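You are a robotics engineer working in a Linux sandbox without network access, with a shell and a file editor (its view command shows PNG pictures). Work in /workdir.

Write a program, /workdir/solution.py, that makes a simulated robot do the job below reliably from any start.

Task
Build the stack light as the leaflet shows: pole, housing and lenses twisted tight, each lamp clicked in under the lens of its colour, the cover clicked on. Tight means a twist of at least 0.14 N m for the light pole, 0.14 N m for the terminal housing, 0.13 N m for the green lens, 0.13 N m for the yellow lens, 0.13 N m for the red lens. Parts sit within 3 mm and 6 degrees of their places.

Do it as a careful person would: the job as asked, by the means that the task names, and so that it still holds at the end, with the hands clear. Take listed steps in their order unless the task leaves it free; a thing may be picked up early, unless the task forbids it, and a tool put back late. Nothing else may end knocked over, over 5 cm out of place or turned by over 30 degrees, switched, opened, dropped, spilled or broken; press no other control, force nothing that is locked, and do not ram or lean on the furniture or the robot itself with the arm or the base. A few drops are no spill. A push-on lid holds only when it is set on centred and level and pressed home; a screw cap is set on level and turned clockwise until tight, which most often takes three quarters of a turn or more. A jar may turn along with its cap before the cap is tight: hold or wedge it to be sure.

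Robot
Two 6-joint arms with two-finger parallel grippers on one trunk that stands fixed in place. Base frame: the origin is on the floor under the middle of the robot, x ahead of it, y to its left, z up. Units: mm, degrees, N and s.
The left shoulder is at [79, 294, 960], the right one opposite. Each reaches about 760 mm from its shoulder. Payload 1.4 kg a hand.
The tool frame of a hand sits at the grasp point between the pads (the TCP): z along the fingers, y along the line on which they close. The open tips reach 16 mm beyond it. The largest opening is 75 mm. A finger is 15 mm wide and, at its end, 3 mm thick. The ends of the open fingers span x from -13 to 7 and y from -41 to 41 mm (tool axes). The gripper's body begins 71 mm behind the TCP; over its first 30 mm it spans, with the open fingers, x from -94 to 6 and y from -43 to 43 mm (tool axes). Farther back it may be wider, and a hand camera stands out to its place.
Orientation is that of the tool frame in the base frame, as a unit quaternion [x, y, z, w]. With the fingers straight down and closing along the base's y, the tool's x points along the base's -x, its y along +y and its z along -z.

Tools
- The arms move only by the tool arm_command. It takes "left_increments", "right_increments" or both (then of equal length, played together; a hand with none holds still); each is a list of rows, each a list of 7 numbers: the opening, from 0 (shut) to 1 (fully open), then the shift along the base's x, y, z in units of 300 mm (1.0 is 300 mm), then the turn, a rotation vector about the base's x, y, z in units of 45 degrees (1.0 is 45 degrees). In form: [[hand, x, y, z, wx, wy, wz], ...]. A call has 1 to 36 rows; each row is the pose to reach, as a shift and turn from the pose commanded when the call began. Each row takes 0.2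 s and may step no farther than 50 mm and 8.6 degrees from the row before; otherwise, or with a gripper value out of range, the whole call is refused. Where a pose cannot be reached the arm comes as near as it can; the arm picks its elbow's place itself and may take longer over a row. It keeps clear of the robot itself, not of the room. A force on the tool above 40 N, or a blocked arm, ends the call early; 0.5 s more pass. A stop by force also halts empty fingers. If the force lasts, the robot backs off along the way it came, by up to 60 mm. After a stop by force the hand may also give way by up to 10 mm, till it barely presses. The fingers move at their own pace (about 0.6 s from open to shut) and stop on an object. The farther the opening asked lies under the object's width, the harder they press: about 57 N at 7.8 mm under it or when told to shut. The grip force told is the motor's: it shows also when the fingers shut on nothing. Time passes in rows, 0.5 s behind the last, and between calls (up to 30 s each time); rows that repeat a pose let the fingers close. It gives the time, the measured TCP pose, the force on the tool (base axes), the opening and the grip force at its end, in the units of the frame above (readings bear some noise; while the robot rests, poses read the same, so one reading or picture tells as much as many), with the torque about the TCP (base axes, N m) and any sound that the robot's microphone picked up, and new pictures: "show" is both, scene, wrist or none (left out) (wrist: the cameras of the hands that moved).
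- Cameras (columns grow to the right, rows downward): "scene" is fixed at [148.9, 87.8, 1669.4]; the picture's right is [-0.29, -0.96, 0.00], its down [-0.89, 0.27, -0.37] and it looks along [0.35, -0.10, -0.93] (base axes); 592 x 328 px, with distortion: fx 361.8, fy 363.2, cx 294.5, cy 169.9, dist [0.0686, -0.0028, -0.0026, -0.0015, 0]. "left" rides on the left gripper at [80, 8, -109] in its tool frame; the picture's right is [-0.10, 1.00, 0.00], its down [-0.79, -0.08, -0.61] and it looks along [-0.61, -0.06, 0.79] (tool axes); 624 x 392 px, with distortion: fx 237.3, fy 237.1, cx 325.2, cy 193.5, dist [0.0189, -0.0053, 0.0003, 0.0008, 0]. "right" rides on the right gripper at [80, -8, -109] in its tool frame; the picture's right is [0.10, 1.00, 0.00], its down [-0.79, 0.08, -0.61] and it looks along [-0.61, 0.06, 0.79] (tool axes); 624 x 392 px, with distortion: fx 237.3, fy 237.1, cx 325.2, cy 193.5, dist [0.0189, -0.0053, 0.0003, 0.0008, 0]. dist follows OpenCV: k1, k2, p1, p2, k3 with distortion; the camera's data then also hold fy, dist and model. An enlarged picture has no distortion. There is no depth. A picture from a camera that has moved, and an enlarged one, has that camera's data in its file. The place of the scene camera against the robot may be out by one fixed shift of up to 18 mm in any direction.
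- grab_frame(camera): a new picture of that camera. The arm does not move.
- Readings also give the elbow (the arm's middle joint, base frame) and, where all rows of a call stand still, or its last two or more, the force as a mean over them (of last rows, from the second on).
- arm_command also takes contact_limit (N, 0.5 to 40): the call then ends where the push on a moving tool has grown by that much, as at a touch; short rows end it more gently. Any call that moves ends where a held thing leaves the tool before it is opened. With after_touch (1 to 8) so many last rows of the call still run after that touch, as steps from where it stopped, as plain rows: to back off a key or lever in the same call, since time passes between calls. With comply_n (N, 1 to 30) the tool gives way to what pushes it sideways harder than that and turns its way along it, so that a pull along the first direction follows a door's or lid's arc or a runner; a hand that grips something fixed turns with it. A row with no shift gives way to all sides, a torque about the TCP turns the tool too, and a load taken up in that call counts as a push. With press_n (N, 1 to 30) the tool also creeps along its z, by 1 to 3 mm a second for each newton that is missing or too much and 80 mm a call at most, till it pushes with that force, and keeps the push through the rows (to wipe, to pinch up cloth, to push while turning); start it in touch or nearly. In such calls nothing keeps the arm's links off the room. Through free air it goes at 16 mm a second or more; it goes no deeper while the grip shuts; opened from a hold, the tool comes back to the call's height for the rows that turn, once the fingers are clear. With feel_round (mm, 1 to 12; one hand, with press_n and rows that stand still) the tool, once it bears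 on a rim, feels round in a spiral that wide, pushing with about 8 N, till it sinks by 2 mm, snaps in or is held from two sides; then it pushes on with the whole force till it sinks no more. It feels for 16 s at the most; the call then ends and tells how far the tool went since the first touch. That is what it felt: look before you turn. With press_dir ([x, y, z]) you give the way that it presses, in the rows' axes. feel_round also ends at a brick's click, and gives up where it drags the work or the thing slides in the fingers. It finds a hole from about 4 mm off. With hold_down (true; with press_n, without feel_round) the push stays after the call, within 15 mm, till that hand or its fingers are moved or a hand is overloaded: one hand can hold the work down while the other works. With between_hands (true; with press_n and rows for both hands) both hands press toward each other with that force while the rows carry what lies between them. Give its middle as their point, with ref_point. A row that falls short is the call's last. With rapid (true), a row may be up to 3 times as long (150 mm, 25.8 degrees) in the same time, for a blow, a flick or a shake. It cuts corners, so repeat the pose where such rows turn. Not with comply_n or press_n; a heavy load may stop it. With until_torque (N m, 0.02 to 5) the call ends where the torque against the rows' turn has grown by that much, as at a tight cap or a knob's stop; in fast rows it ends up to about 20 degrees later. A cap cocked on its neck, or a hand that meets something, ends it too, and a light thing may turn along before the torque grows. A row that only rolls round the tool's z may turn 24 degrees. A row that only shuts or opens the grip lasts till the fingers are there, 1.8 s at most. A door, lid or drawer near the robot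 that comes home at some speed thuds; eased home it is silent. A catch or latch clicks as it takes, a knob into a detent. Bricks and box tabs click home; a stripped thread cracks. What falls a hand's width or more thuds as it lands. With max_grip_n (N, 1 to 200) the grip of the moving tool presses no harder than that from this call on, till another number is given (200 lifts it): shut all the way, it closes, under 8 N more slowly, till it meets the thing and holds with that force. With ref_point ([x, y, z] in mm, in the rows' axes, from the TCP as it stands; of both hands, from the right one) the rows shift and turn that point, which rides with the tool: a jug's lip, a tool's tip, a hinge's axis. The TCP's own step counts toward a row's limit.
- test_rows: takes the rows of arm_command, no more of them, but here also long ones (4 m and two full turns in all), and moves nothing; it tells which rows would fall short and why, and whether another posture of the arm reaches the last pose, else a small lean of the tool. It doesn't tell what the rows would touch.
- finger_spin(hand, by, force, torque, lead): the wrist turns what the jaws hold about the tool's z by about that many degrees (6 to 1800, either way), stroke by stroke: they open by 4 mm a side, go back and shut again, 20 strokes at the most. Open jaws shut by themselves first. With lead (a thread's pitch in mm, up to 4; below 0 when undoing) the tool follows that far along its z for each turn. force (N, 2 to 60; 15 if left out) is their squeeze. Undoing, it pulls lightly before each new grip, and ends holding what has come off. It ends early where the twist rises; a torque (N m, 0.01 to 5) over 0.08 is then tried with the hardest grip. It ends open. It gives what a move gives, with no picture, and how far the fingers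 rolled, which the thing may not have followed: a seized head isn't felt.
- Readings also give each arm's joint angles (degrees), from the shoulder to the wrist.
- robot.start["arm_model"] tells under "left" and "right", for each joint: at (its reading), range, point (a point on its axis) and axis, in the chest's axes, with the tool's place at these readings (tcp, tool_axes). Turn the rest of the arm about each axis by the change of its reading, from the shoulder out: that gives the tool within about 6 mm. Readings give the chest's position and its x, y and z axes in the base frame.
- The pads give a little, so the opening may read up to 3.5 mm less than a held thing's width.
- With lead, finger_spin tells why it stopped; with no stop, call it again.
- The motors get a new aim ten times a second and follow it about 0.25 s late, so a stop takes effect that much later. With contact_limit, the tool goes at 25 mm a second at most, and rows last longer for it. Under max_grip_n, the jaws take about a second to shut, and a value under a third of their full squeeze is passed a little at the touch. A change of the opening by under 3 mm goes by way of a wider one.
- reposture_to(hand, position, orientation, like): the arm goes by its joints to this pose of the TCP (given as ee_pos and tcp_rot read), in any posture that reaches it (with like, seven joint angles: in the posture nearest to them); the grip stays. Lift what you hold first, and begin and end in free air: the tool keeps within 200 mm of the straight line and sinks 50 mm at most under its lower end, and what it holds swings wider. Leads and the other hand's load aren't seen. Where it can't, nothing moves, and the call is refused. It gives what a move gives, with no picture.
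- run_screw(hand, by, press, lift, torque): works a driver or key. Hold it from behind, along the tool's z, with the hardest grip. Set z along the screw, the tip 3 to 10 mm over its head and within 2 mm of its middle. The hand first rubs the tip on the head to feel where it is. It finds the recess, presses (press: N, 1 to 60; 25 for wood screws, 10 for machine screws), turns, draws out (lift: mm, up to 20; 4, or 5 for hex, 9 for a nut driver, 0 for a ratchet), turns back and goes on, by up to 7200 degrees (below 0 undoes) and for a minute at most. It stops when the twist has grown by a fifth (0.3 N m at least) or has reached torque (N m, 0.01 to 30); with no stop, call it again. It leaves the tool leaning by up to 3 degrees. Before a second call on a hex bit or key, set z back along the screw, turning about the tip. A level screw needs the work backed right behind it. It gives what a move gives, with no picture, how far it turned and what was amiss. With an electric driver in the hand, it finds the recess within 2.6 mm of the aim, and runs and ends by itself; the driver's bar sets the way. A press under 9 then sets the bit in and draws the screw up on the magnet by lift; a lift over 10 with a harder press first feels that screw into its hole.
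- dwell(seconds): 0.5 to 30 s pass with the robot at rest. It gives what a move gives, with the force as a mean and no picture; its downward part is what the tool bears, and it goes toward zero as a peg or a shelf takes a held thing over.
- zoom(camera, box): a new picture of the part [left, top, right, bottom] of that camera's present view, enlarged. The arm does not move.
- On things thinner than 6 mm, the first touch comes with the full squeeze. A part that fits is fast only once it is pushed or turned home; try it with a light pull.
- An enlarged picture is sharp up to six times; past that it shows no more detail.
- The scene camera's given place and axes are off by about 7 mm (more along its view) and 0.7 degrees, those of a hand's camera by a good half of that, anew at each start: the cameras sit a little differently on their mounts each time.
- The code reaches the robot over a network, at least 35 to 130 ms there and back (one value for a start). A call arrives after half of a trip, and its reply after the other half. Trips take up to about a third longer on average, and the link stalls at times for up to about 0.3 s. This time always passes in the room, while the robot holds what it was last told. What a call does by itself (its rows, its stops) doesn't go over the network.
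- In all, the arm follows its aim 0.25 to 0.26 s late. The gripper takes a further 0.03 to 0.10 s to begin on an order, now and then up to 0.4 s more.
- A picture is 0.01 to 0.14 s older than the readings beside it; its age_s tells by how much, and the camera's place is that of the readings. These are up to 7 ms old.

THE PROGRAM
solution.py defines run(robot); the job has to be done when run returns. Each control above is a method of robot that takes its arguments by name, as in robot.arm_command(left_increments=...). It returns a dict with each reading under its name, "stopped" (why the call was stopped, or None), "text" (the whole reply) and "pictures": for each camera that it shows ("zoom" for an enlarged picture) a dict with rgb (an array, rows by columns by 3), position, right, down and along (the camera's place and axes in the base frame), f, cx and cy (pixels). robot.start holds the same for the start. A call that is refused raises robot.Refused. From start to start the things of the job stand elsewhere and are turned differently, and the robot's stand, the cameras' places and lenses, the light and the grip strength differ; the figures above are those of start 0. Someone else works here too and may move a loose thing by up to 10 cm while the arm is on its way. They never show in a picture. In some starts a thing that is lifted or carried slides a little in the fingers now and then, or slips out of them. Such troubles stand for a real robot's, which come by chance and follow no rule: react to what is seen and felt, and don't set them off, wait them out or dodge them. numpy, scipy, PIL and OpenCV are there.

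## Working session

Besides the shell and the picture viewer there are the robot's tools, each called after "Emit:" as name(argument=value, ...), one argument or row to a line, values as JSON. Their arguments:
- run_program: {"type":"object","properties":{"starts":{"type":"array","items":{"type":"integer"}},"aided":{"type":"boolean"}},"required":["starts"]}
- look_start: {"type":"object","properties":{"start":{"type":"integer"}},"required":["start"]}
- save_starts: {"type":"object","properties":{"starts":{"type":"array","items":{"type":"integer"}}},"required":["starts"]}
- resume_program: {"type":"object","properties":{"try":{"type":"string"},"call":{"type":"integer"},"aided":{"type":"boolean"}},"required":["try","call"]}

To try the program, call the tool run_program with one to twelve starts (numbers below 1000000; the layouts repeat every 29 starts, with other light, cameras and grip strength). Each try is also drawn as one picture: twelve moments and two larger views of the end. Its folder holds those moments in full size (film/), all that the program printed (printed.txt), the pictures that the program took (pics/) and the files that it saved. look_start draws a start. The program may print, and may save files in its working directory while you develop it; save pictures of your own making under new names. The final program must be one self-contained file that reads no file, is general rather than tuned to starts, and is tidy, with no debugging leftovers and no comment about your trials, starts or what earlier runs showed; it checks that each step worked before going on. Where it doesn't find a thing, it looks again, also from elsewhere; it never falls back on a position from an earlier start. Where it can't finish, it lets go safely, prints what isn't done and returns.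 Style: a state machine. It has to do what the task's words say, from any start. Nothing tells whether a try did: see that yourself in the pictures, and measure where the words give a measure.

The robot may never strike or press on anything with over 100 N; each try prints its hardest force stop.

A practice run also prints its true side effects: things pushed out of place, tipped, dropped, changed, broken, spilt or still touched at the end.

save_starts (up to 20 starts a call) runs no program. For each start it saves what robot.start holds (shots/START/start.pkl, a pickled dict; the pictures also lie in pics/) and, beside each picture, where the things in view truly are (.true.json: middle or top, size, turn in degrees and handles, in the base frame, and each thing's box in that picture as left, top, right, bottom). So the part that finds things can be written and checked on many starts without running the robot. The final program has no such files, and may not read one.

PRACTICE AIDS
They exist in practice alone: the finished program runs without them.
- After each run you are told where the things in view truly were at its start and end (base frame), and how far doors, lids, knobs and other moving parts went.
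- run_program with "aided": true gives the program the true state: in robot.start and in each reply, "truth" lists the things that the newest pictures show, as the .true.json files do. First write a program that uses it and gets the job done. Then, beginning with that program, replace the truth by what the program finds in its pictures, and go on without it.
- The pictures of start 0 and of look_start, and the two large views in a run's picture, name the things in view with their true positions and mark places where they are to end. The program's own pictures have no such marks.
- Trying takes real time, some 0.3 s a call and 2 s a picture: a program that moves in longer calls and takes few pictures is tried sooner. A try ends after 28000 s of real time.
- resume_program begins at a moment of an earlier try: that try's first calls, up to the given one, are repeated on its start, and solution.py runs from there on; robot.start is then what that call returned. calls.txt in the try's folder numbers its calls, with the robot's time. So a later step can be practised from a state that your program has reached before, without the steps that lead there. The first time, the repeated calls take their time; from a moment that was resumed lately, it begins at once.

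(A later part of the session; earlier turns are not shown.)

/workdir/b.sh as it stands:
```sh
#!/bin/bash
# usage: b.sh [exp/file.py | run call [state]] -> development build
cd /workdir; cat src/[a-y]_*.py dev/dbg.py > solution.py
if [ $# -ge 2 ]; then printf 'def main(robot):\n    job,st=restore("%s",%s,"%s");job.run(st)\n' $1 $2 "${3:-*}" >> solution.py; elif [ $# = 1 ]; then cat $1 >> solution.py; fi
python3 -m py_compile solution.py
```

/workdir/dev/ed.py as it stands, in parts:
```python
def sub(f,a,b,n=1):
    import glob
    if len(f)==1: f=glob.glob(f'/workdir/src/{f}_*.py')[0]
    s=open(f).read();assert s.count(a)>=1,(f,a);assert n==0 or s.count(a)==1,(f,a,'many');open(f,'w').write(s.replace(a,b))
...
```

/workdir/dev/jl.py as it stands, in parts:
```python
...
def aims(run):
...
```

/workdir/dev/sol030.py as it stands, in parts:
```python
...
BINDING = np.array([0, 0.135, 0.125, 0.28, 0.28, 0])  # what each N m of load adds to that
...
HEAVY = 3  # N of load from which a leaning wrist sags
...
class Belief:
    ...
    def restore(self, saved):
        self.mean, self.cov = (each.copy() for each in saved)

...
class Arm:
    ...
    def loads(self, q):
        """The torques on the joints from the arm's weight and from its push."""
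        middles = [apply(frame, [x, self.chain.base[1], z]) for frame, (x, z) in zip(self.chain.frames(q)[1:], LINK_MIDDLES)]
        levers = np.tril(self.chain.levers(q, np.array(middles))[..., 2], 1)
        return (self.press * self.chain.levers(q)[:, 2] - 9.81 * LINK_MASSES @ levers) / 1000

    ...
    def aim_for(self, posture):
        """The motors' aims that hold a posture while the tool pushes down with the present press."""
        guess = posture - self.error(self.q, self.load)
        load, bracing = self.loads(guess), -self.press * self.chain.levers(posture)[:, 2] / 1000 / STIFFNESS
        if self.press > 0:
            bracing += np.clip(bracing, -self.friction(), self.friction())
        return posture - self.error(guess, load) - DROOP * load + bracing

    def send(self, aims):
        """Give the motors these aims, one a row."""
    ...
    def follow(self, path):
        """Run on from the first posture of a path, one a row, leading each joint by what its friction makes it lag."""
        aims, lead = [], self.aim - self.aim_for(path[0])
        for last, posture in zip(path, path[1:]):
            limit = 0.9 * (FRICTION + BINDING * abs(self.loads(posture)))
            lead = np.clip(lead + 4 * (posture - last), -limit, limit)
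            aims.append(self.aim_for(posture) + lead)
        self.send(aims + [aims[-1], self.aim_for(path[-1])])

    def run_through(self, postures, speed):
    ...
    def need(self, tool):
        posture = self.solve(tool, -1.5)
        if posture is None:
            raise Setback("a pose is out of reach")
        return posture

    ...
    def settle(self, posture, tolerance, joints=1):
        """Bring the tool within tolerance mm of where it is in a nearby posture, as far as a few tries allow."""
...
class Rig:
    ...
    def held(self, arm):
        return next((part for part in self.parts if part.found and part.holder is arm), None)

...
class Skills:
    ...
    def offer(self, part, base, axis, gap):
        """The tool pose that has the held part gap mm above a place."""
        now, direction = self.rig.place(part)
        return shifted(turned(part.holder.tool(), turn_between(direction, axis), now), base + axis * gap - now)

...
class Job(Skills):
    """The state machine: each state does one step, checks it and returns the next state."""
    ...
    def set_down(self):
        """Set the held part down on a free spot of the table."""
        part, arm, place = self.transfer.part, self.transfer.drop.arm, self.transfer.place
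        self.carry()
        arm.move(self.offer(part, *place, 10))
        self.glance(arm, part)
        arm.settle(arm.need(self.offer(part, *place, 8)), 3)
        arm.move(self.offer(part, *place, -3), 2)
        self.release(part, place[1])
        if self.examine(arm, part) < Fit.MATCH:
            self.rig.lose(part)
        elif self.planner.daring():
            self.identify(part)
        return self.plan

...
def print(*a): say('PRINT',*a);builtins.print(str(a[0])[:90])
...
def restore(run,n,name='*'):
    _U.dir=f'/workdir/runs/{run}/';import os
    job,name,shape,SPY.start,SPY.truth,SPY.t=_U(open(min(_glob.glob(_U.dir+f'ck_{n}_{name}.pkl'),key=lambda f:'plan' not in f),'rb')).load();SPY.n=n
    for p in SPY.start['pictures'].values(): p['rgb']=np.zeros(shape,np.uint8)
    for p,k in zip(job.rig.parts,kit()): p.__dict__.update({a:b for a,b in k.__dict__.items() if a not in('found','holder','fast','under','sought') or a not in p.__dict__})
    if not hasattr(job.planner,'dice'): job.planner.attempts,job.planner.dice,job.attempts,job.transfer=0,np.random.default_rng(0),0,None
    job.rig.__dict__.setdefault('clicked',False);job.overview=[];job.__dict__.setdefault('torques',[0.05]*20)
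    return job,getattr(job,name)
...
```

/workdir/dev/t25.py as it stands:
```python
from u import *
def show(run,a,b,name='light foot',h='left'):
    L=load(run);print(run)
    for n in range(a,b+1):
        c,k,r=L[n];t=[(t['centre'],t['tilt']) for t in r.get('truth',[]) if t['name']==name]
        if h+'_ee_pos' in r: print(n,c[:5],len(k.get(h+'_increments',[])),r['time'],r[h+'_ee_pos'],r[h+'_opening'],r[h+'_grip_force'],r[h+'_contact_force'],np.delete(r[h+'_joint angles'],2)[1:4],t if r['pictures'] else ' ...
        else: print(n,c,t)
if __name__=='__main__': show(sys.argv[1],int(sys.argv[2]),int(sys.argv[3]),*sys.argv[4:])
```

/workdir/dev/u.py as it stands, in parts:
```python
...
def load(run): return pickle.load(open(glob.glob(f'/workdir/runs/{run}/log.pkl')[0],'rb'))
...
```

```bash
cd /workdir/dev; cat u.py | head -30; cat ck.py; cat ed.py; cat > t37.py <<'E'
from u import *
from scipy.spatial.transform import Rotation as R
import glob
rows=[]
for d in sorted(glob.glob('/workdir/runs/02[6-9]_*')+glob.glob('/workdir/runs/03*')):
    run=d.split('/')[-1]
    if int(run[9:])%29 not in (3,19,21,23,27): continue
    L=load(run);cmd={}
    for n,(c,k,r) in enumerate(L[:130]):
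        for h in ('left','right'):
            if h+'_ee_pos' not in r: continue
            me=(np.array(r[h+'_ee_pos']),R.from_quat(r[h+'_tcp_rot']))
            if h not in cmd: cmd[h]=me
            if c=='reposture_to' and k['hand']==h: cmd[h]=(np.array(k['position']),R.from_quat(k['orientation']))
            if h+'_increments' in k:
                row=np.array(k[h+'_increments'][-1]);cmd[h]=(cmd[h][0]+300*row[1:4],R.from_rotvec(np.radians(45*row[4:]))*cmd[h][1])
                e=np.linalg.norm(cmd[h][0]-me[0]);a=np.degrees((cmd[h][1]*me[1].inv()).magnitude())
                if r.get('stopped') or e>45 or a>10: rows.append((a,e,run,n,len(k[h+'_increments']),(r.get('stopped') or '')[11:50]))
        if r.get('stopped'):
            for h in cmd: cmd[h]=(np.array(r[h+'_ee_pos']),R.from_quat(r[h+'_tcp_rot']))
for x in sorted(rows)[::-1][:45]: print('%.1f deg %.0f mm'%x[:2],*x[2:])
print([('%.1f deg %.0f mm'%x[:2]) for x in rows if 'block' in x[-1]])
E
timeout 500 python3 t37.py
```

```text
import pickle, numpy as np, cv2, glob, json, sys
def load(run): return pickle.load(open(glob.glob(f'/workdir/runs/{run}/log.pkl')[0],'rb'))
def sheet(ims,n=3,name='/workdir/dev/v.png',scale=1,rgb=True):
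    H=max(i.shape[0] for i in ims);W=max(i.shape[1] for i in ims)
    ims=[np.pad(i,((0,H-i.shape[0]),(0,W-i.shape[1]),(0,0))) for i in ims]
    while len(ims)%n: ims.append(ims[0]*0)
    im=np.vstack([np.hstack(ims[i:i+n]) for i in range(0,len(ims),n)])
    if scale!=1: im=cv2.resize(im,None,fx=scale,fy=scale,interpolation=cv2.INTER_AREA if scale<1 else cv2.INTER_CUBIC)
    cv2.imwrite(name,im[:,:,::-1] if rgb else im)
def plot(series,title='',W=420,H=330,eq=False):
    im=np.full((H,W,3),255,np.uint8);P=np.vstack([np.c_[x,y] for x,y in series]);lo,hi=P.min(0),P.max(0);sp=hi-lo+1e-9
    if eq: sp=np.array([W-50,H-45])*max(sp/[W-50,H-45])
    f=lambda x,y:(int(40+(x-lo[0])/sp[0]*(W-50)),int(H-25-(y-lo[1])/sp[1]*(H-45)))
    for d in(0,1):
        st=10**np.floor(np.log10(sp[d]/2));st*=2 if sp[d]/st>9 else 1
        for v in np.arange(np.ceil(lo[d]/st),hi[d]/st+.01)*st:
            a,b=(f(v,lo[1]),f(v,hi[1])) if d==0 else (f(lo[0],v),f(hi[0],v))
            cv2.line(im,a,b,(220,220,220));cv2.putText(im,f'{v:.3g}',(a[0]-8,H-8) if d==0 else (2,a[1]+3),0,.35,(0,0,0))
    for (x,y),c in zip(series,[(0,0,255),(255,0,0),(0,160,0),(0,0,0),(200,0,200),(0,180,180)]*3):
        for p in zip(x,y): cv2.circle(im,f(*p),2,c,-1)
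    cv2.putText(im,title,(45,14),0,.5,(0,0,0));return im
import functools
@functools.lru_cache(None)
def picmap(run):
    L=load(run);ns=[n for n in sorted(L) if n and L[n][2] and L[n][2]['pictures']]
    fs=[f for f in sorted(glob.glob(f'/workdir/runs/{run}/pics/*.png'),key=lambda f:int(f.split('/')[-1].split('_')[0])) if '/000_' not in f]
    fs=fs[len(fs)-len(ns):];return dict(zip(ns,fs))
def pic(run,n): return cv2.imread(picmap(run)[n])[:,:,::-1].copy()
from u import *
import types,io,time,os
sys.path.insert(0,'/workdir');import solution as S
S.SPY=types.SimpleNamespace(n=0,t=0,truth={});S.LOGF=sys.stdout
def cks(run,state): return sorted(int(f.split('ck_')[1].split('_')[0]) for f in glob.glob(f'/workdir/runs/{run}/ck_*_{state}.pkl'))
def sub(f,a,b,n=1):
    import glob
    if len(f)==1: f=glob.glob(f'/workdir/src/{f}_*.py')[0]
    s=open(f).read();assert s.count(a)>=1,(f,a);assert n==0 or s.count(a)==1,(f,a,'many');open(f,'w').write(s.replace(a,b))
def between(f,a,b,new):
    import glob
    if len(f)==1: f=glob.glob(f'/workdir/src/{f}_*.py')[0]
    s=open(f).read();i=s.index(a);j=s.index(b,i+1) if b else len(s);open(f,'w').write(s[:i]+new+s[j:])Traceback (most recent call last):
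  File "/workdir/dev/t37.py", line 9, in <module>
    for n,(c,k,r) in enumerate(L[:130]):
                               ~^^^^^^
KeyError: slice(None, 130, None)
```

```bash
cd /workdir/dev; sed -i 's/for n,(c,k,r) in enumerate(L\[:130\]):/for n,(c,k,r) in [(n,L[n]) for n in range(130) if n in L and L[n][2]]:/' t37.py; timeout 550 python3 t37.py
```

```text
16.7 deg 103 mm 030_start224 76 23 row 23 (right hand): the arm was blocke
16.1 deg 91 mm 030_start224 99 18 row 18 (right hand): the arm was blocke
15.9 deg 111 mm 026_start27 43 12 row 12 (left hand): the arm was blocked
15.7 deg 90 mm 030_start224 85 18 row 18 (right hand): the arm was blocke
15.2 deg 87 mm 030_start224 80 17 row 17 (right hand): the arm was blocke
14.7 deg 97 mm 026_start19 83 11 row 11 (left hand): the arm was blocked
14.1 deg 87 mm 027_start108 53 25 row 25 (right hand): the arm was blocke
13.4 deg 81 mm 030_start224 94 16 row 16 (right hand): the arm was blocke
11.2 deg 66 mm 030_start224 103 11 
10.9 deg 65 mm 030_start224 89 11 
10.9 deg 65 mm 030_start224 92 11 
10.5 deg 65 mm 027_start108 56 17 
10.5 deg 65 mm 030_start224 108 17 
10.4 deg 68 mm 027_start108 61 16 
10.4 deg 63 mm 030_start224 109 11 
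10.2 deg 64 mm 030_start224 106 11 
10.0 deg 62 mm 027_start108 59 11 
10.0 deg 54 mm 030_start230 53 26 
10.0 deg 70 mm 026_start23 40 11 
9.8 deg 55 mm 026_start27 47 28 
9.8 deg 64 mm 027_start108 62 16 
9.7 deg 67 mm 026_start19 85 10 
9.6 deg 67 mm 027_start19 61 10 
9.5 deg 53 mm 030_start230 56 10 
9.5 deg 58 mm 027_start108 63 11 
9.3 deg 53 mm 026_start27 52 15 
9.3 deg 53 mm 026_start27 50 10 
9.3 deg 50 mm 030_start230 58 11 
9.3 deg 50 mm 026_start27 53 9 
8.4 deg 46 mm 026_start19 92 15 
7.7 deg 48 mm 028_start201 41 16 
7.4 deg 45 mm 027_start108 51 22 
7.4 deg 48 mm 028_start206 42 20 
6.9 deg 45 mm 027_start27 45 22 
6.8 deg 46 mm 030_start226 50 18 
3.5 deg 32 mm 026_start19 44 10 row 10 (left hand): the held thing left
3.5 deg 6 mm 027_start27 47 33 row 32 (left hand): the held thing left
1.5 deg 5 mm 030_start224 58 20 row 9 (right hand): the force on the to
0.7 deg 3 mm 026_start19 113 8 row 8 (left hand): the held thing left 
['14.7 deg 97 mm', '15.9 deg 111 mm', '14.1 deg 87 mm', '16.7 deg 103 mm', '15.2 deg 87 mm', '15.7 deg 90 mm', '13.4 deg 81 mm', '16.1 deg 91 mm']
```

```bash
cd /workdir/dev; python3 - <<'E'
from ed import *
sub('c','''        self.send(aims + [aims[-1], self.aim_for(path[-1])])
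''','''        relief = (self.press < -HEAVY) * BINDING * self.loads(path[-1]) / 2  # at rest, friction bears some of a heavy load
        self.send(aims + [aims[-1], self.aim_for(path[-1]) + relief])
''')
sub('h','arm.settle(arm.need(self.offer(part, *place, 8)), 3)','arm.settle(arm.need(self.offer(part, *place, 8)), 8 if part.weight > HEAVY else 3)')
E
cd /workdir; cat dev/dbg.py | head -120
```

```text
# development-only harness
from collections import Counter
import pickle, time, traceback, builtins, glob as _glob
np.set_printoptions(precision=2,suppress=True,linewidth=220,legacy='1.25')
def short(p):
    n=getattr(p,'name',p);return {'light foot':'F','light pole':'P','terminal housing':'H','top cover':'C'}.get(n) or (n[0].upper() if 'lens' in n else n[0] if n.endswith('lamp') else n)
def strip(r): return {**r,'pictures':{k:{**p,'rgb':None} for k,p in r.get('pictures',{}).items()}}
class Spy:
    def __init__(s,robot):
        s._r=robot;s.start=robot.start;s.Refused=robot.Refused;s.log={0:('start',{},robot.start)};s.truth={};s.n=0;s.t=0;s.note(robot.start);s.rig=None
    def note(s,r):
        for t in r.get('truth',[]): s.truth[t['name'].replace(' insert','')]=t
    def __getattr__(s,name):
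        def f(**k):
            try: r=getattr(s._r,name)(**k)
            except s.Refused as e: s.n+=1;s.log[s.n]=(name,k,None);say('REFUSED',name,e);raise
            s.n+=1;s.log[s.n]=(name,k,strip(r));s.note(r);s.t=r.get('time',s.t)
            ex=[l for l in r['text'].split('\n') if not l.startswith(('left_','right_','chest','time','taken','stops so')) and 'of its own' not in l and 'joints allow' not in l]
            if ex: say('REPLY',ex)
            return r
        return f
SPY=None;LOGF=None;OUT='.';SAVE=True
def say(*a):
    builtins.print(SPY.n,f'{SPY.t:.0f}s',*[round(float(x),2) if isinstance(x,float) else x for x in a],file=LOGF,flush=True)
def print(*a): say('PRINT',*a);builtins.print(str(a[0])[:90])
def overlay(view,outl):
    im=np.clip(view.rgb,0,255).astype(np.uint8)
    for k,(e,_) in outl.items():
        d,w=e.locate(2)
        for p,g in zip(e.pixels,(w>0)&(abs(d)<1)): cv2.circle(im,tuple(int(a) for a in p*16),7,(0,255,255) if g else (255,0,255),-1,cv2.LINE_AA,4)
    return im[::-1,::-1]
def err(rig,p):
    t=SPY.truth.get(p.name)
    if not p.found: return short(p)+'?'+(f"{t['centre']}t{t['tilt']}" if t else '')
    b,a=rig.place(p);return short(p)+(f"{np.linalg.norm(b+a*p.height/2-t['centre']):.0f}"+(f"t{t['tilt']}" if t['tilt']>1 else '') if t else '')
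def trace(kind,*a):
    if kind=='observe':
        shot,outline,parts,scores=a;view=shot.view
        say('obs',shot.arm.hand,f'x{view.focal/237.3:.1f}',' '.join(f'{short(parts[k])}{s:.2f}' for k,s in scores.items()))
        cv2.imwrite(f'{OUT}/o{SPY.n:04d}.jpg',overlay(view,outline(view))[:,:,::-1],[1,90])
    elif kind=='state':
        job,st=a;t=job.transfer
        say('STATE',st.__name__,short(job.part),t and f'{short(t.part)} {t.pick.arm.hand} t{t.pick.tilt}>{t.drop.tilt} {t.place and np.r_[t.place]}' if st.__name__=='pick' else '',' '.join(err(job.rig,p) for p in job.rig.parts) if SPY.truth and job.planner else '')
        if SAVE and job.planner: ckpt(job,st.__name__)
    elif kind=='gauge':
        p,rig=a;s,ax=rig.seat(p);b,d=rig.place(p);t=SPY.truth.get(p.name);f=SPY.truth.get('light foot')
        say('gauge',short(p),b-s,np.degrees((d-ax)[:2]),t and (t['centre'],t['yaw'],t['tilt'],f['centre'][:2],f['yaw']))
    elif kind=='claim': say('claim',short(a[0][0].part),len(a[0]),a[1],a[0][0].middle,a[0][0].axis)
    else: say(kind,*a)
SPACES={}
class _P(pickle.Pickler):
    top=None
    def persistent_id(s,o):
        if isinstance(o,(Spy,Shot)): return 'spy'
        if isinstance(o,type) and globals().get(o.__name__) is o: return 'c:'+o.__name__
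        if isinstance(o,Space) and o is not s.top:
            if id(o) not in SPACES:
                SPACES[id(o)]=(f'sp_{SPY.n}.pkl',o);p=_P(open(SPACES[id(o)][0],'wb'));p.top=o;p.dump(o)
            return 's:'+SPACES[id(o)][0]
class _Old(tuple):
    def __new__(c,*a): return Grasp(*a) if len(a)==len(Grasp._fields) else tuple.__new__(c,a)
class _U(pickle.Unpickler):
    def persistent_load(s,p): return SPY if p=='spy' else (_Old if p=='c:Grasp' else globals()[p[2:]]) if p[0]=='c' else _U(open(_U.dir+p[2:],'rb')).load()
def ckpt(job,name): _P(open(f'ck_{SPY.n}_{name}.pkl','wb')).dump((job,name,SPY.start['pictures']['left']['rgb'].shape,strip(SPY.start),SPY.truth,SPY.t))
def restore(run,n,name='*'):
    _U.dir=f'/workdir/runs/{run}/';import os
    job,name,shape,SPY.start,SPY.truth,SPY.t=_U(open(min(_glob.glob(_U.dir+f'ck_{n}_{name}.pkl'),key=lambda f:'plan' not in f),'rb')).load();SPY.n=n
    for p in SPY.start['pictures'].values(): p['rgb']=np.zeros(shape,np.uint8)
    for p,k in zip(job.rig.parts,kit()): p.__dict__.update({a:b for a,b in k.__dict__.items() if a not in('found','holder','fast','under','sought') or a not in p.__dict__})
    if not hasattr(job.planner,'dice'): job.planner.attempts,job.planner.dice,job.attempts,job.transfer=0,np.random.default_rng(0),0,None
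    job.rig.__dict__.setdefault('clicked',False);job.overview=[];job.__dict__.setdefault('torques',[0.05]*20)
    return job,getattr(job,name)
main=run
def run(robot):
    global SPY,LOGF
    SPY=Spy(robot);LOGF=open('log.txt','w');t0=time.time()
    try: main(SPY)
    except Exception: say(traceback.format_exc());builtins.print(traceback.format_exc()[-400:])
    finally:
        say('real',time.time()-t0,'cpu',time.process_time());pickle.dump(SPY.log,open('log.pkl','wb'))
```

```bash
cd /workdir; cat > exp/foot.py <<'E'
def main(robot):
    job,st=restore("030_start224",75,"set_down")
    old=Job.plan
    def plan(self):
        return None if not any(self.rig.held(a) for a in self.rig.arms) else old(self)
    Job.plan=plan
    job.run(st)
E
./b.sh exp/foot.py
```

```text
(no output)
```

Emit:
resume_program(
  try="030_start224",
  call=75,
)

```text
start 224: the program ran to its end; ended at 203 s after 17 calls; force stops 1, the hardest at 40 N; side effects: none; picture: runs/031_start224/film.png
truly, at the start (base frame, mm): light foot middle [699.0, -31.0, 754.0], turned -120.0 degrees; light pole middle [529.0, 92.0, 769.0], turned 35.0 degrees; terminal housing middle [412.0, 233.0, 760.0], turned 129.0 degrees; green lamp insert middle [469.0, 90.0, 757.0], turned -161.0 degrees; green lens middle [314.0, 35.0, 766.0], turned 175.0 degrees; yellow lamp insert middle [517.0, 144.0, 757.0], turned -112.0 degrees; yellow lens middle [362.0, 153.0, 766.0], turned 164.0 degrees; red lamp insert middle [217.0, 118.0, 757.0], turned -175.0 degrees; red lens middle [601.0, 31.0, 766.0], turned 174.0 degrees; top cover middle [413.0, -12.0, 747.0], turned -177.0 degrees; guard post middle [222.0, 319.0, 755.0], turned -45.0 degrees; guard post middle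 [169.0, 363.0, 755.0], turned -45.0 degrees; lamp holder middle [488.0, -113.0, 747.0], turned -45.0 degrees; stack light leaflet middle [604.0, 373.0, 873.0], turned -53.0 degrees; guard post middle [117.0, 407.0, 755.0], turned -45.0 degrees
truly, at the end (base frame, mm): light foot middle [510.0, -3.0, 754.0], turned -110.0 degrees; light pole middle [529.0, 92.0, 769.0], turned 35.0 degrees; terminal housing middle [412.0, 233.0, 760.0], turned 129.0 degrees; green lamp insert middle [469.0, 90.0, 757.0], turned -161.0 degrees; green lens middle [314.0, 35.0, 766.0], turned 175.0 degrees; yellow lamp insert middle [517.0, 144.0, 757.0], turned -112.0 degrees; yellow lens middle [362.0, 153.0, 766.0], turned 164.0 degrees; red lamp insert middle [217.0, 118.0, 757.0], turned -175.0 degrees; red lens middle [601.0, 31.0, 766.0], turned 174.0 degrees; top cover middle [413.0, -12.0, 747.0], turned -177.0 degrees; lamp holder middle [488.0, -113.0, 747.0], turned -45.0 degrees; guard post middle [222.0, 319.0, 755.0], turned -45.0 degrees; guard post middle [169.0, 363.0, 755.0], turned -45.0 degrees; stack light leaflet middle [604.0, 373.0, 873.0], turned -53.0 degrees; guard post middle [117.0, 407.0, 755.0], turned -45.0 degrees
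set_down (light foot): stopped in row 23 (right hand): the arm was blocked; the commanded
```

```bash
cd /workdir/dev; python3 t25.py 031_start224 76 92 "light foot" right | cut -c1-200; python3 - <<'E'
from u import *
for run in('030_start224','031_start224'):
    L=load(run);c,k,r=L[76];print(np.round(np.array(k['right_increments'])[-6:,1:]*[300,300,300,45,45,45],1))
E
```

```text
031_start224
76 arm_c 23 175.3 [311.5, 277.8, 844.9] 33.1 50.4 [0.5, 0.3, -5.3] [52.1 75.8 -2.9]  row 23 (right hand): the arm was blocke
77 repos 0 176.1 [310.0, 273.6, 838.3] 33.1 50.1 [0.1, -0.8, -4.8] [52.4 76.  -2. ]  
78 repos 0 176.9 [304.9, 265.1, 826.1] 33.1 50.3 [-0.3, -0.1, -5.4] [52.7 76.2  0.6]  
79 arm_c 19 181.3 [274.5, 196.2, 941.2] 33.1 49.9 [0.2, 0.7, -5.1] [36.8 69.6 36.3]  
80 arm_c 17 185.5 [501.8, 0.5, 859.0] 33.1 50.2 [-0.7, -0.7, -5.9] [ 31.8 112.8 -24. ]  
81 grab_frame []
82 zoom []
83 arm_c 11 189.6 [499.1, 3.5, 800.9] 33.1 49.6 [0.8, 1.2, -5.5] [ 41.1 114.9 -35.9]  
84 grab_frame []
85 arm_c 13 193.4 [498.6, 2.6, 785.8] 33.1 49.4 [-0.8, -1.7, -5.5] [ 43.6 114.9 -38.2]  
86 arm_c 3 194.6 [497.4, 2.8, 783.7] 33.1 50.4 [2.2, 1.9, -1.7] [ 43.8 114.9 -38.1]  
87 arm_c 4 196.2 [497.7, 2.0, 783.5] 63.1 0.0 [1.3, 0.5, -0.7] [ 43.8 114.9 -38.1]  
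88 arm_c 10 198.8 [498.6, 1.2, 851.5] 63.1 0.1 [-0.5, 0.4, 0.1] [ 32.5 113.9 -25.8]  
89 grab_frame []
90 arm_c 13 202.4 [435.1, -34.3, 842.9] 63.1 0.0 [0.2, -1.2, 0.1] [36.9 87.2 35. ]  
91 grab_frame []
92 zoom []
[[-242.7  347.1  -33.6   16.   -16.1   37.3]
 [-259.6  367.5  -55.    17.6  -17.2   39.2]
 [-270.6  378.7  -68.1   18.6  -17.8   40.4]
 [-274.5  382.2  -72.5   19.   -18.    40.8]
 [-274.5  382.2  -72.5   19.   -18.    40.8]
 [-270.2  383.6  -40.3   20.3  -19.9   41.5]]
[[-242.7  347.1  -33.6   16.   -16.1   37.3]
 [-259.6  367.5  -55.    17.6  -17.2   39.2]
 [-270.6  378.7  -68.1   18.6  -17.8   40.4]
 [-274.5  382.2  -72.5   19.   -18.    40.8]
 [-274.5  382.2  -72.5   19.   -18.    40.8]
 [-271.5  380.7  -58.9   18.9  -18.4   41.6]]
```

```bash
cd /workdir/dev; python3 - <<'E'
from ed import *
sub('c','relief = (self.press < -HEAVY) * BINDING * self.loads(path[-1]) / 2  # at rest, friction bears some of a heavy load',
 'relief = 0.75 * (self.press < -HEAVY) * BINDING * self.loads(path[-1])  # friction bears some of a heavy load')
E
cd /workdir; ./b.sh; cp solution.py dev/sol032.py; awk '{ if (length($0)>m) m=length($0)} END {print m}' src/*.py
```

```text
149
```

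Emit:
run_program(
  starts=[233,234,235,236,237,238,239,240,241,251,253,259],
)

```text
start 233: the program ran to its end; ended at 1640 s after 799 calls; force stops 0; side effects: none; picture: runs/032_start233/film.png
truly, at the start (base frame, mm): light foot middle [525.0, 235.0, 754.0], turned -31.0 degrees; light pole middle [685.0, 162.0, 769.0], turned -52.0 degrees; terminal housing middle [387.0, 97.0, 760.0], turned 49.0 degrees; green lamp insert middle [533.0, 94.0, 757.0], turned -31.0 degrees; green lens middle [536.0, -185.0, 766.0], turned -18.0 degrees; yellow lamp insert middle [602.0, -62.0, 757.0], turned -36.0 degrees; yellow lens middle [491.0, 52.0, 766.0], turned 74.0 degrees; red lamp insert middle [360.0, 219.0, 757.0], turned 59.0 degrees; red lens middle [564.0, -15.0, 766.0], turned 157.0 degrees; top cover middle [429.0, 347.0, 747.0], turned 117.0 degrees; guard post middle [292.0, 319.0, 755.0], turned -45.0 degrees; guard post middle [240.0, 363.0, 755.0], turned -45.0 degrees; lamp holder middle [559.0, -113.0, 747.0], turned -45.0 degrees; guard post middle [188.0, 407.0, 755.0], turned -45.0 degrees
truly, at the end (base frame, mm): light foot middle [286.0, 114.0, 754.0], turned 169.0 degrees; light pole middle [286.0, 114.0, 790.0], turned 81.0 degrees; terminal housing middle [286.0, 114.0, 830.0], turned -52.0 degrees; green lens middle [286.0, 114.0, 871.0], turned 170.0 degrees; yellow lens middle [286.0, 114.0, 917.0], turned -76.0 degrees; red lens middle [286.0, 114.0, 963.0], turned 59.0 degrees; top cover middle [286.0, 114.0, 991.0], turned 82.0 degrees; guard post middle [292.0, 319.0, 755.0], turned -45.0 degrees; guard post middle [240.0, 363.0, 755.0], turned -45.0 degrees
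pick (top cover): the top cover is gone from its place
The stack light is built.

start 234: the program ran to its end; ended at 1580 s after 789 calls; force stops 0; side effects: none; picture: runs/032_start234/film.png
truly, at the start (base frame, mm): light foot middle [465.0, -80.0, 754.0], turned 147.0 degrees; light pole middle [455.0, 163.0, 769.0], turned 157.0 degrees; terminal housing middle [307.0, -93.0, 760.0], turned -32.0 degrees; green lamp insert middle [480.0, 53.0, 757.0], turned 39.0 degrees; green lens middle [757.0, -151.0, 766.0], turned 85.0 degrees; yellow lamp insert middle [600.0, -76.0, 757.0], turned -105.0 degrees; yellow lens middle [332.0, 10.0, 766.0], turned -55.0 degrees; red lamp insert middle [616.0, -199.0, 757.0], turned 5.0 degrees; red lens middle [439.0, -200.0, 766.0], turned 146.0 degrees; top cover middle [562.0, -14.0, 747.0], turned 46.0 degrees; guard post middle [292.0, 178.0, 755.0], turned -45.0 degrees; guard post middle [240.0, 222.0, 755.0], turned -45.0 degrees; lamp holder middle [559.0, -255.0, 747.0], turned -45.0 degrees; guard post middle [188.0, 265.0, 755.0], turned -45.0 degrees
truly, at the end (base frame, mm): light foot middle [404.0, 340.0, 754.0], turned 84.0 degrees; light pole middle [404.0, 340.0, 790.0], turned 70.0 degrees; terminal housing middle [404.0, 340.0, 830.0], turned -26.0 degrees; green lens middle [404.0, 340.0, 871.0], turned 1.0 degrees; yellow lens middle [404.0, 340.0, 917.0], turned -141.0 degrees; red lens middle [404.0, 340.0, 963.0], turned 91.0 degrees; top cover middle [404.0, 340.0, 991.0], turned 85.0 degrees; guard post middle [240.0, 222.0, 755.0], turned -45.0 degrees; guard post middle [188.0, 265.0, 755.0], turned -45.0 degrees; guard post middle [292.0, 178.0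, 755.0], turned -45.0 degrees; bench guard leaflet middle [250.0, 660.0, 873.0], turned -45.0 degrees; lamp holder middle [559.0, -255.0, 747.0], turned -45.0 degrees; guard foot middle [60.0, 470.0, 753.0], turned -45.0 degrees
The stack light is built.

start 235: the program ran to its end; ended at 1473 s after 746 calls; force stops 0; side effects: none; picture: runs/032_start235/film.png
truly, at the start (base frame, mm): light foot middle [657.0, 21.0, 754.0], turned -61.0 degrees; light pole middle [388.0, 218.0, 769.0], turned -156.0 degrees; terminal housing middle [350.0, 321.0, 760.0], turned 92.0 degrees; green lamp insert middle [527.0, -86.0, 757.0], turned 127.0 degrees; green lens middle [518.0, 173.0, 766.0], turned 164.0 degrees; yellow lamp insert middle [520.0, -38.0, 757.0], turned 113.0 degrees; yellow lens middle [475.0, 39.0, 766.0], turned 145.0 degrees; red lamp insert middle [596.0, -194.0, 757.0], turned -29.0 degrees; red lens middle [386.0, 9.0, 766.0], turned 22.0 degrees; top cover middle [277.0, 164.0, 747.0], turned -99.0 degrees; guard post middle [222.0, 319.0, 755.0], turned -45.0 degrees; guard post middle [169.0, 363.0, 755.0], turned -45.0 degrees; stack light leaflet middle [597.0, 350.0, 873.0], turned -48.0 degrees; guard post middle [117.0, 407.0, 755.0], turned -45.0 degrees; lamp holder middle [488.0, -113.0, 747.0], turned -45.0 degrees
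truly, at the end (base frame, mm): light foot middle [324.0, 90.0, 754.0], turned 129.0 degrees; light pole middle [324.0, 90.0, 790.0], turned 34.0 degrees; terminal housing middle [324.0, 90.0, 830.0], turned -77.0 degrees; green lens middle [324.0, 90.0, 871.0], turned -25.0 degrees; yellow lens middle [324.0, 90.0, 917.0], turned 10.0 degrees; red lens middle [324.0, 90.0, 963.0], turned -113.0 degrees; top cover middle [324.0, 90.0, 991.0], turned -70.0 degrees; guard post middle [222.0, 319.0, 755.0], turned -45.0 degrees; guard post middle [169.0, 363.0, 755.0], turned -45.0 degrees; stack light leaflet middle [597.0, 350.0, 873.0], turned -48.0 degrees; guard post middle [117.0, 407.0, 755.0], turned -45.0 degrees; lamp holder middle [488.0, -113.0, 747.0], turned -45.0 degrees
The stack light is built.

start 236: the program ran to its end; ended at 1369 s after 707 calls; force stops 0; side effects: none; picture: runs/032_start236/film.png
truly, at the start (base frame, mm): light foot middle [462.0, 109.0, 754.0], turned -137.0 degrees; light pole middle [394.0, 249.0, 769.0], turned 77.0 degrees; terminal housing middle [344.0, 51.0, 760.0], turned -155.0 degrees; green lamp insert middle [345.0, -31.0, 757.0], turned 46.0 degrees; green lens middle [684.0, -82.0, 766.0], turned 14.0 degrees; yellow lamp insert middle [594.0, 34.0, 757.0], turned -104.0 degrees; yellow lens middle [555.0, 178.0, 766.0], turned 35.0 degrees; red lamp insert middle [304.0, -40.0, 757.0], turned -149.0 degrees; red lens middle [416.0, -6.0, 766.0], turned 52.0 degrees; top cover middle [634.0, 90.0, 747.0], turned 150.0 degrees; lamp holder middle [488.0, -113.0, 747.0], turned -45.0 degrees; guard post middle [222.0, 319.0, 755.0], turned -45.0 degrees; guard post middle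 [169.0, 363.0, 755.0], turned -45.0 degrees; guard post middle [117.0, 407.0, 755.0], turned -45.0 degrees
truly, at the end (base frame, mm): light foot middle [310.0, 148.0, 754.0], turned 106.0 degrees; terminal housing middle [310.0, 148.0, 830.0], turned 122.0 degrees; green lens middle [310.0, 148.0, 871.0], turned 151.0 degrees; yellow lens middle [310.0, 148.0, 917.0], turned -109.0 degrees; red lens middle [310.0, 148.0, 963.0], turned -53.0 degrees; top cover middle [310.0, 148.0, 991.0], turned 139.0 degrees; guard post middle [222.0, 319.0, 755.0], turned -45.0 degrees; guard post middle [169.0, 363.0, 755.0], turned -45.0 degrees; guard post middle [117.0, 407.0, 755.0], turned -45.0 degrees; lamp holder middle [488.0, -113.0, 747.0], turned -45.0 degrees
The stack light is built.

start 237: the program ran to its end; ended at 1357 s after 693 calls; force stops 0; side effects: none; picture: runs/032_start237/film.png
truly, at the start (base frame, mm): light foot middle [490.0, 117.0, 754.0], turned 27.0 degrees; light pole middle [507.0, -106.0, 769.0], turned -5.0 degrees; terminal housing middle [294.0, -119.0, 760.0], turned 71.0 degrees; green lamp insert middle [509.0, -174.0, 757.0], turned 92.0 degrees; green lens middle [508.0, -38.0, 766.0], turned -114.0 degrees; yellow lamp insert middle [372.0, 57.0, 757.0], turned 140.0 degrees; yellow lens middle [578.0, -175.0, 766.0], turned -124.0 degrees; red lamp insert middle [602.0, 54.0, 757.0], turned 121.0 degrees; red lens middle [512.0, 260.0, 766.0], turned -96.0 degrees; top cover middle [596.0, 242.0, 747.0], turned 161.0 degrees; lamp holder middle [365.0, -125.0, 747.0], turned -90.0 degrees; guard post middle [482.0, 369.0, 755.0], turned -90.0 degrees; guard post middle [476.0, 437.0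, 755.0], turned -90.0 degrees
truly, at the end (base frame, mm): light foot middle [360.0, 195.0, 754.0], turned -78.0 degrees; terminal housing middle [360.0, 195.0, 830.0], turned -15.0 degrees; green lens middle [360.0, 195.0, 871.0], turned 100.0 degrees; yellow lens middle [360.0, 195.0, 917.0], turned 143.0 degrees; red lens middle [360.0, 195.0, 963.0], turned 137.0 degrees; top cover middle [360.0, 195.0, 991.0], turned 148.0 degrees; guard post middle [482.0, 369.0, 755.0], turned -90.0 degrees; guard post middle [476.0, 437.0, 755.0], turned -90.0 degrees; guard post middle [470.0, 505.0, 755.0], turned -90.0 degrees; lamp holder middle [365.0, -125.0, 747.0], turned -90.0 degrees
The stack light is built.

start 238: the program ran to its end; ended at 1666 s after 812 calls; force stops 0; side effects: none; picture: runs/032_start238/film.png
truly, at the start (base frame, mm): light foot middle [563.0, 25.0, 754.0], turned -101.0 degrees; light pole middle [415.0, -50.0, 769.0], turned 88.0 degrees; terminal housing middle [417.0, 162.0, 760.0], turned -160.0 degrees; green lamp insert middle [348.0, -45.0, 757.0], turned -61.0 degrees; green lens middle [480.0, 98.0, 766.0], turned 151.0 degrees; yellow lamp insert middle [457.0, -32.0, 757.0], turned -57.0 degrees; yellow lens middle [270.0, -7.0, 766.0], turned -124.0 degrees; red lamp insert middle [346.0, 37.0, 757.0], turned 60.0 degrees; red lens middle [583.0, -140.0, 766.0], turned -108.0 degrees; top cover middle [325.0, 226.0, 747.0], turned -143.0 degrees; guard post middle [222.0, 249.0, 755.0], turned -45.0 degrees; guard post middle [169.0, 292.0, 755.0], turned -45.0 degrees; guard post middle [117.0, 336.0, 755.0], turned -45.0 degrees; stack light leaflet middle [674.0, 227.0, 873.0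], turned -51.0 degrees; lamp holder middle [488.0, -184.0, 747.0], turned -45.0 degrees
truly, at the end (base frame, mm): light foot middle [282.0, 121.0, 754.0], turned 117.0 degrees; light pole middle [282.0, 121.0, 790.0], turned -60.0 degrees; terminal housing middle [282.0, 121.0, 830.0], turned 88.0 degrees; green lens middle [282.0, 121.0, 871.0], turned -27.0 degrees; yellow lens middle [282.0, 121.0, 917.0], turned 125.0 degrees; red lens middle [282.0, 121.0, 963.0], turned 159.0 degrees; top cover middle [282.0, 121.0, 991.0], turned -155.0 degrees; guard post middle [222.0, 249.0, 755.0], turned -45.0 degrees; guard post middle [169.0, 292.0, 755.0], turned -45.0 degrees; guard post middle [117.0, 336.0, 755.0], turned -45.0 degrees; lamp holder middle [488.0, -184.0, 747.0], turned -45.0 degrees; stack light leaflet middle [674.0, 227.0, 873.0], turned -51.0 degrees
The stack light is built.

start 239: the program ran to its end; ended at 1542 s after 724 calls; force stops 0; side effects: none; picture: runs/032_start239/film.png
truly, at the start (base frame, mm): light foot middle [571.0, -124.0, 754.0], turned 39.0 degrees; light pole middle [438.0, 93.0, 769.0], turned 31.0 degrees; terminal housing middle [455.0, 229.0, 760.0], turned -125.0 degrees; green lamp insert middle [479.0, -12.0, 757.0], turned 8.0 degrees; green lens middle [365.0, 47.0, 766.0], turned -84.0 degrees; yellow lamp insert middle [452.0, -229.0, 757.0], turned 97.0 degrees; yellow lens middle [564.0, 144.0, 766.0], turned 173.0 degrees; red lamp insert middle [387.0, 114.0, 757.0], turned 129.0 degrees; red lens middle [622.0, 82.0, 766.0], turned 63.0 degrees; top cover middle [268.0, 212.0, 747.0], turned 150.0 degrees; lamp holder middle [417.0, -113.0, 747.0], turned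 -45.0 degrees; guard post middle [151.0, 319.0, 755.0], turned -45.0 degrees; guard post middle [99.0, 363.0, 755.0], turned -45.0 degrees; bench guard leaflet middle [109.0, 802.0, 873.0], turned -45.0 degrees; stack light leaflet middle [608.0, 328.0, 873.0], turned -42.0 degrees
truly, at the end (base frame, mm): light foot middle [303.0, -61.0, 754.0], turned -26.0 degrees; light pole middle [303.0, -61.0, 790.0], turned -72.0 degrees; terminal housing middle [303.0, -61.0, 830.0], turned 146.0 degrees; green lens middle [303.0, -61.0, 871.0], turned 133.0 degrees; yellow lens middle [303.0, -61.0, 917.0], turned -17.0 degrees; red lens middle [303.0, -61.0, 963.0], turned -86.0 degrees; top cover middle [303.0, -61.0, 991.0], turned 127.0 degrees; stack light leaflet middle [608.0, 328.0, 873.0], turned -42.0 degrees; lamp holder middle [417.0, -113.0, 747.0], turned -45.0 degrees
The stack light is built.

start 240: the program ran to its end; ended at 1747 s after 878 calls; force stops 0; side effects: none; picture: runs/032_start240/film.png
truly, at the start (base frame, mm): light foot middle [482.0, 233.0, 754.0], turned -40.0 degrees; light pole middle [319.0, 107.0, 769.0], turned 45.0 degrees; terminal housing middle [380.0, 135.0, 760.0], turned 148.0 degrees; green lamp insert middle [715.0, -256.0, 757.0], turned 150.0 degrees; green lens middle [415.0, -77.0, 766.0], turned -48.0 degrees; yellow lamp insert middle [607.0, 31.0, 757.0], turned 114.0 degrees; yellow lens middle [467.0, 64.0, 766.0], turned 162.0 degrees; red lamp insert middle [677.0, 67.0, 757.0], turned 81.0 degrees; red lens middle [602.0, -109.0, 766.0], turned -35.0 degrees; top cover middle [557.0, 163.0, 747.0], turned 123.0 degrees; guard post middle [292.0, 248.0, 755.0],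 turned -45.0 degrees; guard post middle [240.0, 292.0, 755.0], turned -45.0 degrees; lamp holder middle [559.0, -184.0, 747.0], turned -45.0 degrees
truly, at the end (base frame, mm): light foot middle [385.0, 199.0, 754.0], turned -158.0 degrees; light pole middle [385.0, 199.0, 790.0], turned -46.0 degrees; terminal housing middle [385.0, 199.0, 830.0], turned 51.0 degrees; green lens middle [385.0, 199.0, 871.0], turned 178.0 degrees; yellow lens middle [385.0, 199.0, 917.0], turned 36.0 degrees; red lens middle [385.0, 199.0, 963.0], turned -137.0 degrees; top cover middle [385.0, 199.0, 991.0], turned 133.0 degrees; guard post middle [240.0, 292.0, 755.0], turned -45.0 degrees; guard post middle [292.0, 248.0, 755.0], turned -45.0 degrees; lamp holder middle [559.0, -184.0, 747.0], turned -45.0 degrees; bench guard leaflet middle [250.0, 731.0, 873.0], turned -45.0 degrees
twist (light pole): the terminal housing is gone from its place
The stack light is built.

start 241: the program ran to its end; ended at 1559 s after 758 calls; force stops 0; side effects: none; picture: runs/032_start241/film.png
truly, at the start (base frame, mm): light foot middle [321.0, 136.0, 754.0], turned -28.0 degrees; light pole middle [414.0, 68.0, 769.0], turned 36.0 degrees; terminal housing middle [366.0, -34.0, 760.0], turned 145.0 degrees; green lamp insert middle [421.0, -199.0, 757.0], turned 71.0 degrees; green lens middle [453.0, -4.0, 766.0], turned 24.0 degrees; yellow lamp insert middle [515.0, -117.0, 757.0], turned 145.0 degrees; yellow lens middle [473.0, 104.0, 766.0], turned 114.0 degrees; red lamp insert middle [559.0, -119.0, 757.0], turned 132.0 degrees; red lens middle [696.0, -51.0, 766.0], turned 97.0 degrees; top cover middle [569.0, 46.0, 747.0], turned 114.0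 degrees; guard post middle [222.0, 249.0, 755.0], turned -45.0 degrees; lamp holder middle [488.0, -184.0, 747.0], turned -45.0 degrees; stack light leaflet middle [716.0, 166.0, 873.0], turned -44.0 degrees
truly, at the end (base frame, mm): light foot middle [318.0, 134.0, 754.0], turned -155.0 degrees; light pole middle [318.0, 134.0, 790.0], turned -112.0 degrees; terminal housing middle [318.0, 134.0, 830.0], turned 38.0 degrees; green lens middle [318.0, 134.0, 871.0], turned -138.0 degrees; yellow lens middle [318.0, 134.0, 917.0], turned -23.0 degrees; red lens middle [318.0, 134.0, 963.0], turned 5.0 degrees; top cover middle [318.0, 134.0, 991.0], turned 108.0 degrees; guard post middle [222.0, 249.0, 755.0], turned -45.0 degrees; guard post middle [169.0, 292.0, 755.0], turned -45.0 degrees; lamp holder middle [488.0, -184.0, 747.0], turned -45.0 degrees
The stack light is built.

start 251: the program ran to its end; ended at 1454 s after 718 calls; force stops 0; side effects: none; picture: runs/032_start251/film.png
truly, at the start (base frame, mm): light foot middle [593.0, 49.0, 754.0], turned -55.0 degrees; light pole middle [484.0, 65.0, 769.0], turned -46.0 degrees; terminal housing middle [398.0, -93.0, 760.0], turned -30.0 degrees; green lamp insert middle [380.0, -23.0, 757.0], turned -19.0 degrees; green lens middle [556.0, -144.0, 766.0], turned 147.0 degrees; yellow lamp insert middle [558.0, -37.0, 757.0], turned 81.0 degrees; yellow lens middle [381.0, 181.0, 766.0], turned 151.0 degrees; red lamp insert middle [505.0, -114.0, 757.0], turned -157.0 degrees; red lens middle [439.0, 109.0, 766.0], turned -147.0 degrees; top cover middle [467.0, 0.0, 747.0], turned 130.0 degrees; guard post middle [222.0, 249.0, 755.0], turned -45.0 degrees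; guard post middle [169.0, 292.0, 755.0], turned -45.0 degrees; lamp holder middle [488.0, -184.0, 747.0], turned -45.0 degrees; guard post middle [117.0, 336.0, 755.0], turned -45.0 degrees; stack light leaflet middle [646.0, 287.0, 873.0], turned -43.0 degrees
truly, at the end (base frame, mm): light foot middle [295.0, 113.0, 754.0], turned 166.0 degrees; light pole middle [295.0, 113.0, 790.0], turned 180.0 degrees; terminal housing middle [295.0, 113.0, 830.0], turned -115.0 degrees; green lens middle [295.0, 113.0, 871.0], turned 14.0 degrees; yellow lens middle [295.0, 113.0, 917.0], turned -7.0 degrees; red lens middle [295.0, 113.0, 963.0], turned 84.0 degrees; top cover middle [295.0, 113.0, 991.0], turned 128.0 degrees; guard post middle [222.0, 249.0, 755.0], turned -45.0 degrees; guard post middle [169.0, 292.0, 755.0], turned -45.0 degrees; guard post middle [117.0, 336.0, 755.0], turned -45.0 degrees; lamp holder middle [488.0, -184.0, 747.0], turned -45.0 degrees; stack light leaflet middle [646.0, 287.0, 873.0], turned -43.0 degrees
The stack light is built.

start 253: the program ran to its end; ended at 1435 s after 726 calls; force stops 0; side effects: none; picture: runs/032_start253/film.png
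truly, at the start (base frame, mm): light foot middle [699.0, -31.0, 754.0], turned -120.0 degrees; light pole middle [529.0, 92.0, 769.0], turned 35.0 degrees; terminal housing middle [412.0, 233.0, 760.0], turned 129.0 degrees; green lamp insert middle [469.0, 90.0, 757.0], turned -161.0 degrees; green lens middle [314.0, 35.0, 766.0], turned 175.0 degrees; yellow lamp insert middle [517.0, 144.0, 757.0], turned -112.0 degrees; yellow lens middle [362.0, 153.0, 766.0], turned 164.0 degrees; red lamp insert middle [217.0, 118.0, 757.0], turned -175.0 degrees; red lens middle [601.0, 31.0, 766.0], turned 174.0 degrees; top cover middle [413.0, -12.0, 747.0], turned -177.0 degrees; lamp holder middle [488.0, -113.0, 747.0], turned -45.0 degrees; guard post middle [222.0, 319.0, 755.0], turned -45.0 degrees; guard post middle [169.0, 363.0, 755.0], turned -45.0 degrees; stack light leaflet middle [604.0, 373.0, 873.0], turned -53.0 degrees
truly, at the end (base frame, mm): light foot middle [340.0, 289.0, 754.0], turned 174.0 degrees; light pole middle [340.0, 289.0, 790.0], turned -74.0 degrees; terminal housing middle [340.0, 289.0, 830.0], turned 46.0 degrees; green lens middle [340.0, 289.0, 871.0], turned 55.0 degrees; yellow lens middle [340.0, 289.0, 917.0], turned 49.0 degrees; red lens middle [340.0, 289.0, 963.0], turned 83.0 degrees; top cover middle [340.0, 289.0, 991.0], turned -138.0 degrees; guard post middle [222.0, 319.0, 755.0], turned -45.0 degrees; stack light leaflet middle [604.0, 373.0, 873.0], turned -53.0 degrees; lamp holder middle [488.0, -113.0, 747.0], turned -45.0 degrees
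The stack light is built.

start 259: the program ran to its end; ended at 1571 s after 776 calls; force stops 0; side effects: none; picture: runs/032_start259/film.png
truly, at the start (base frame, mm): light foot middle [634.0, -64.0, 754.0], turned -31.0 degrees; light pole middle [410.0, 87.0, 769.0], turned -14.0 degrees; terminal housing middle [442.0, -14.0, 760.0], turned -44.0 degrees; green lamp insert middle [310.0, 73.0, 757.0], turned 168.0 degrees; green lens middle [548.0, -138.0, 766.0], turned 22.0 degrees; yellow lamp insert middle [470.0, -234.0, 757.0], turned -176.0 degrees; yellow lens middle [346.0, 144.0, 766.0], turned 120.0 degrees; red lamp insert middle [503.0, 116.0, 757.0], turned 94.0 degrees; red lens middle [438.0, 173.0, 766.0], turned -14.0 degrees; top cover middle [246.0, 104.0, 747.0], turned -121.0 degrees; guard post middle [151.0, 319.0, 755.0], turned -45.0 degrees; stack light leaflet middle [662.0, 214.0, 873.0], turned -39.0 degrees; guard post middle [99.0, 363.0, 755.0], turned -45.0 degrees; lamp holder middle [417.0, -113.0, 747.0], turned -45.0 degrees; door middle [192.0, -899.0, 999.0], turned to 0.0 degrees (shut 0.0, open 100.0)
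truly, at the end (base frame, mm): light foot middle [338.0, 374.0, 754.0], turned -74.0 degrees; light pole middle [338.0, 374.0, 790.0], turned -83.0 degrees; terminal housing middle [338.0, 374.0, 830.0], turned -86.0 degrees; green lens middle [338.0, 374.0, 871.0], turned -85.0 degrees; yellow lens middle [338.0, 374.0, 917.0], turned 23.0 degrees; red lens middle [338.0, 374.0, 963.0], turned -85.0 degrees; top cover middle [338.0, 374.0, 991.0], turned -38.0 degrees; guard post middle [151.0, 319.0, 755.0], turned -45.0 degrees; guard post middle [99.0, 363.0, 755.0], turned -45.0 degrees; lamp holder middle [417.0, -113.0, 747.0], turned -45.0 degrees; stack light leaflet middle [662.0, 214.0, 873.0], turned -39.0 degrees
truly, parts that move: door turns from 0 (shut) to 100 (open) degrees: 0 at the start, 0 to 0 on the way, 0 at the end
The stack light is built.
```

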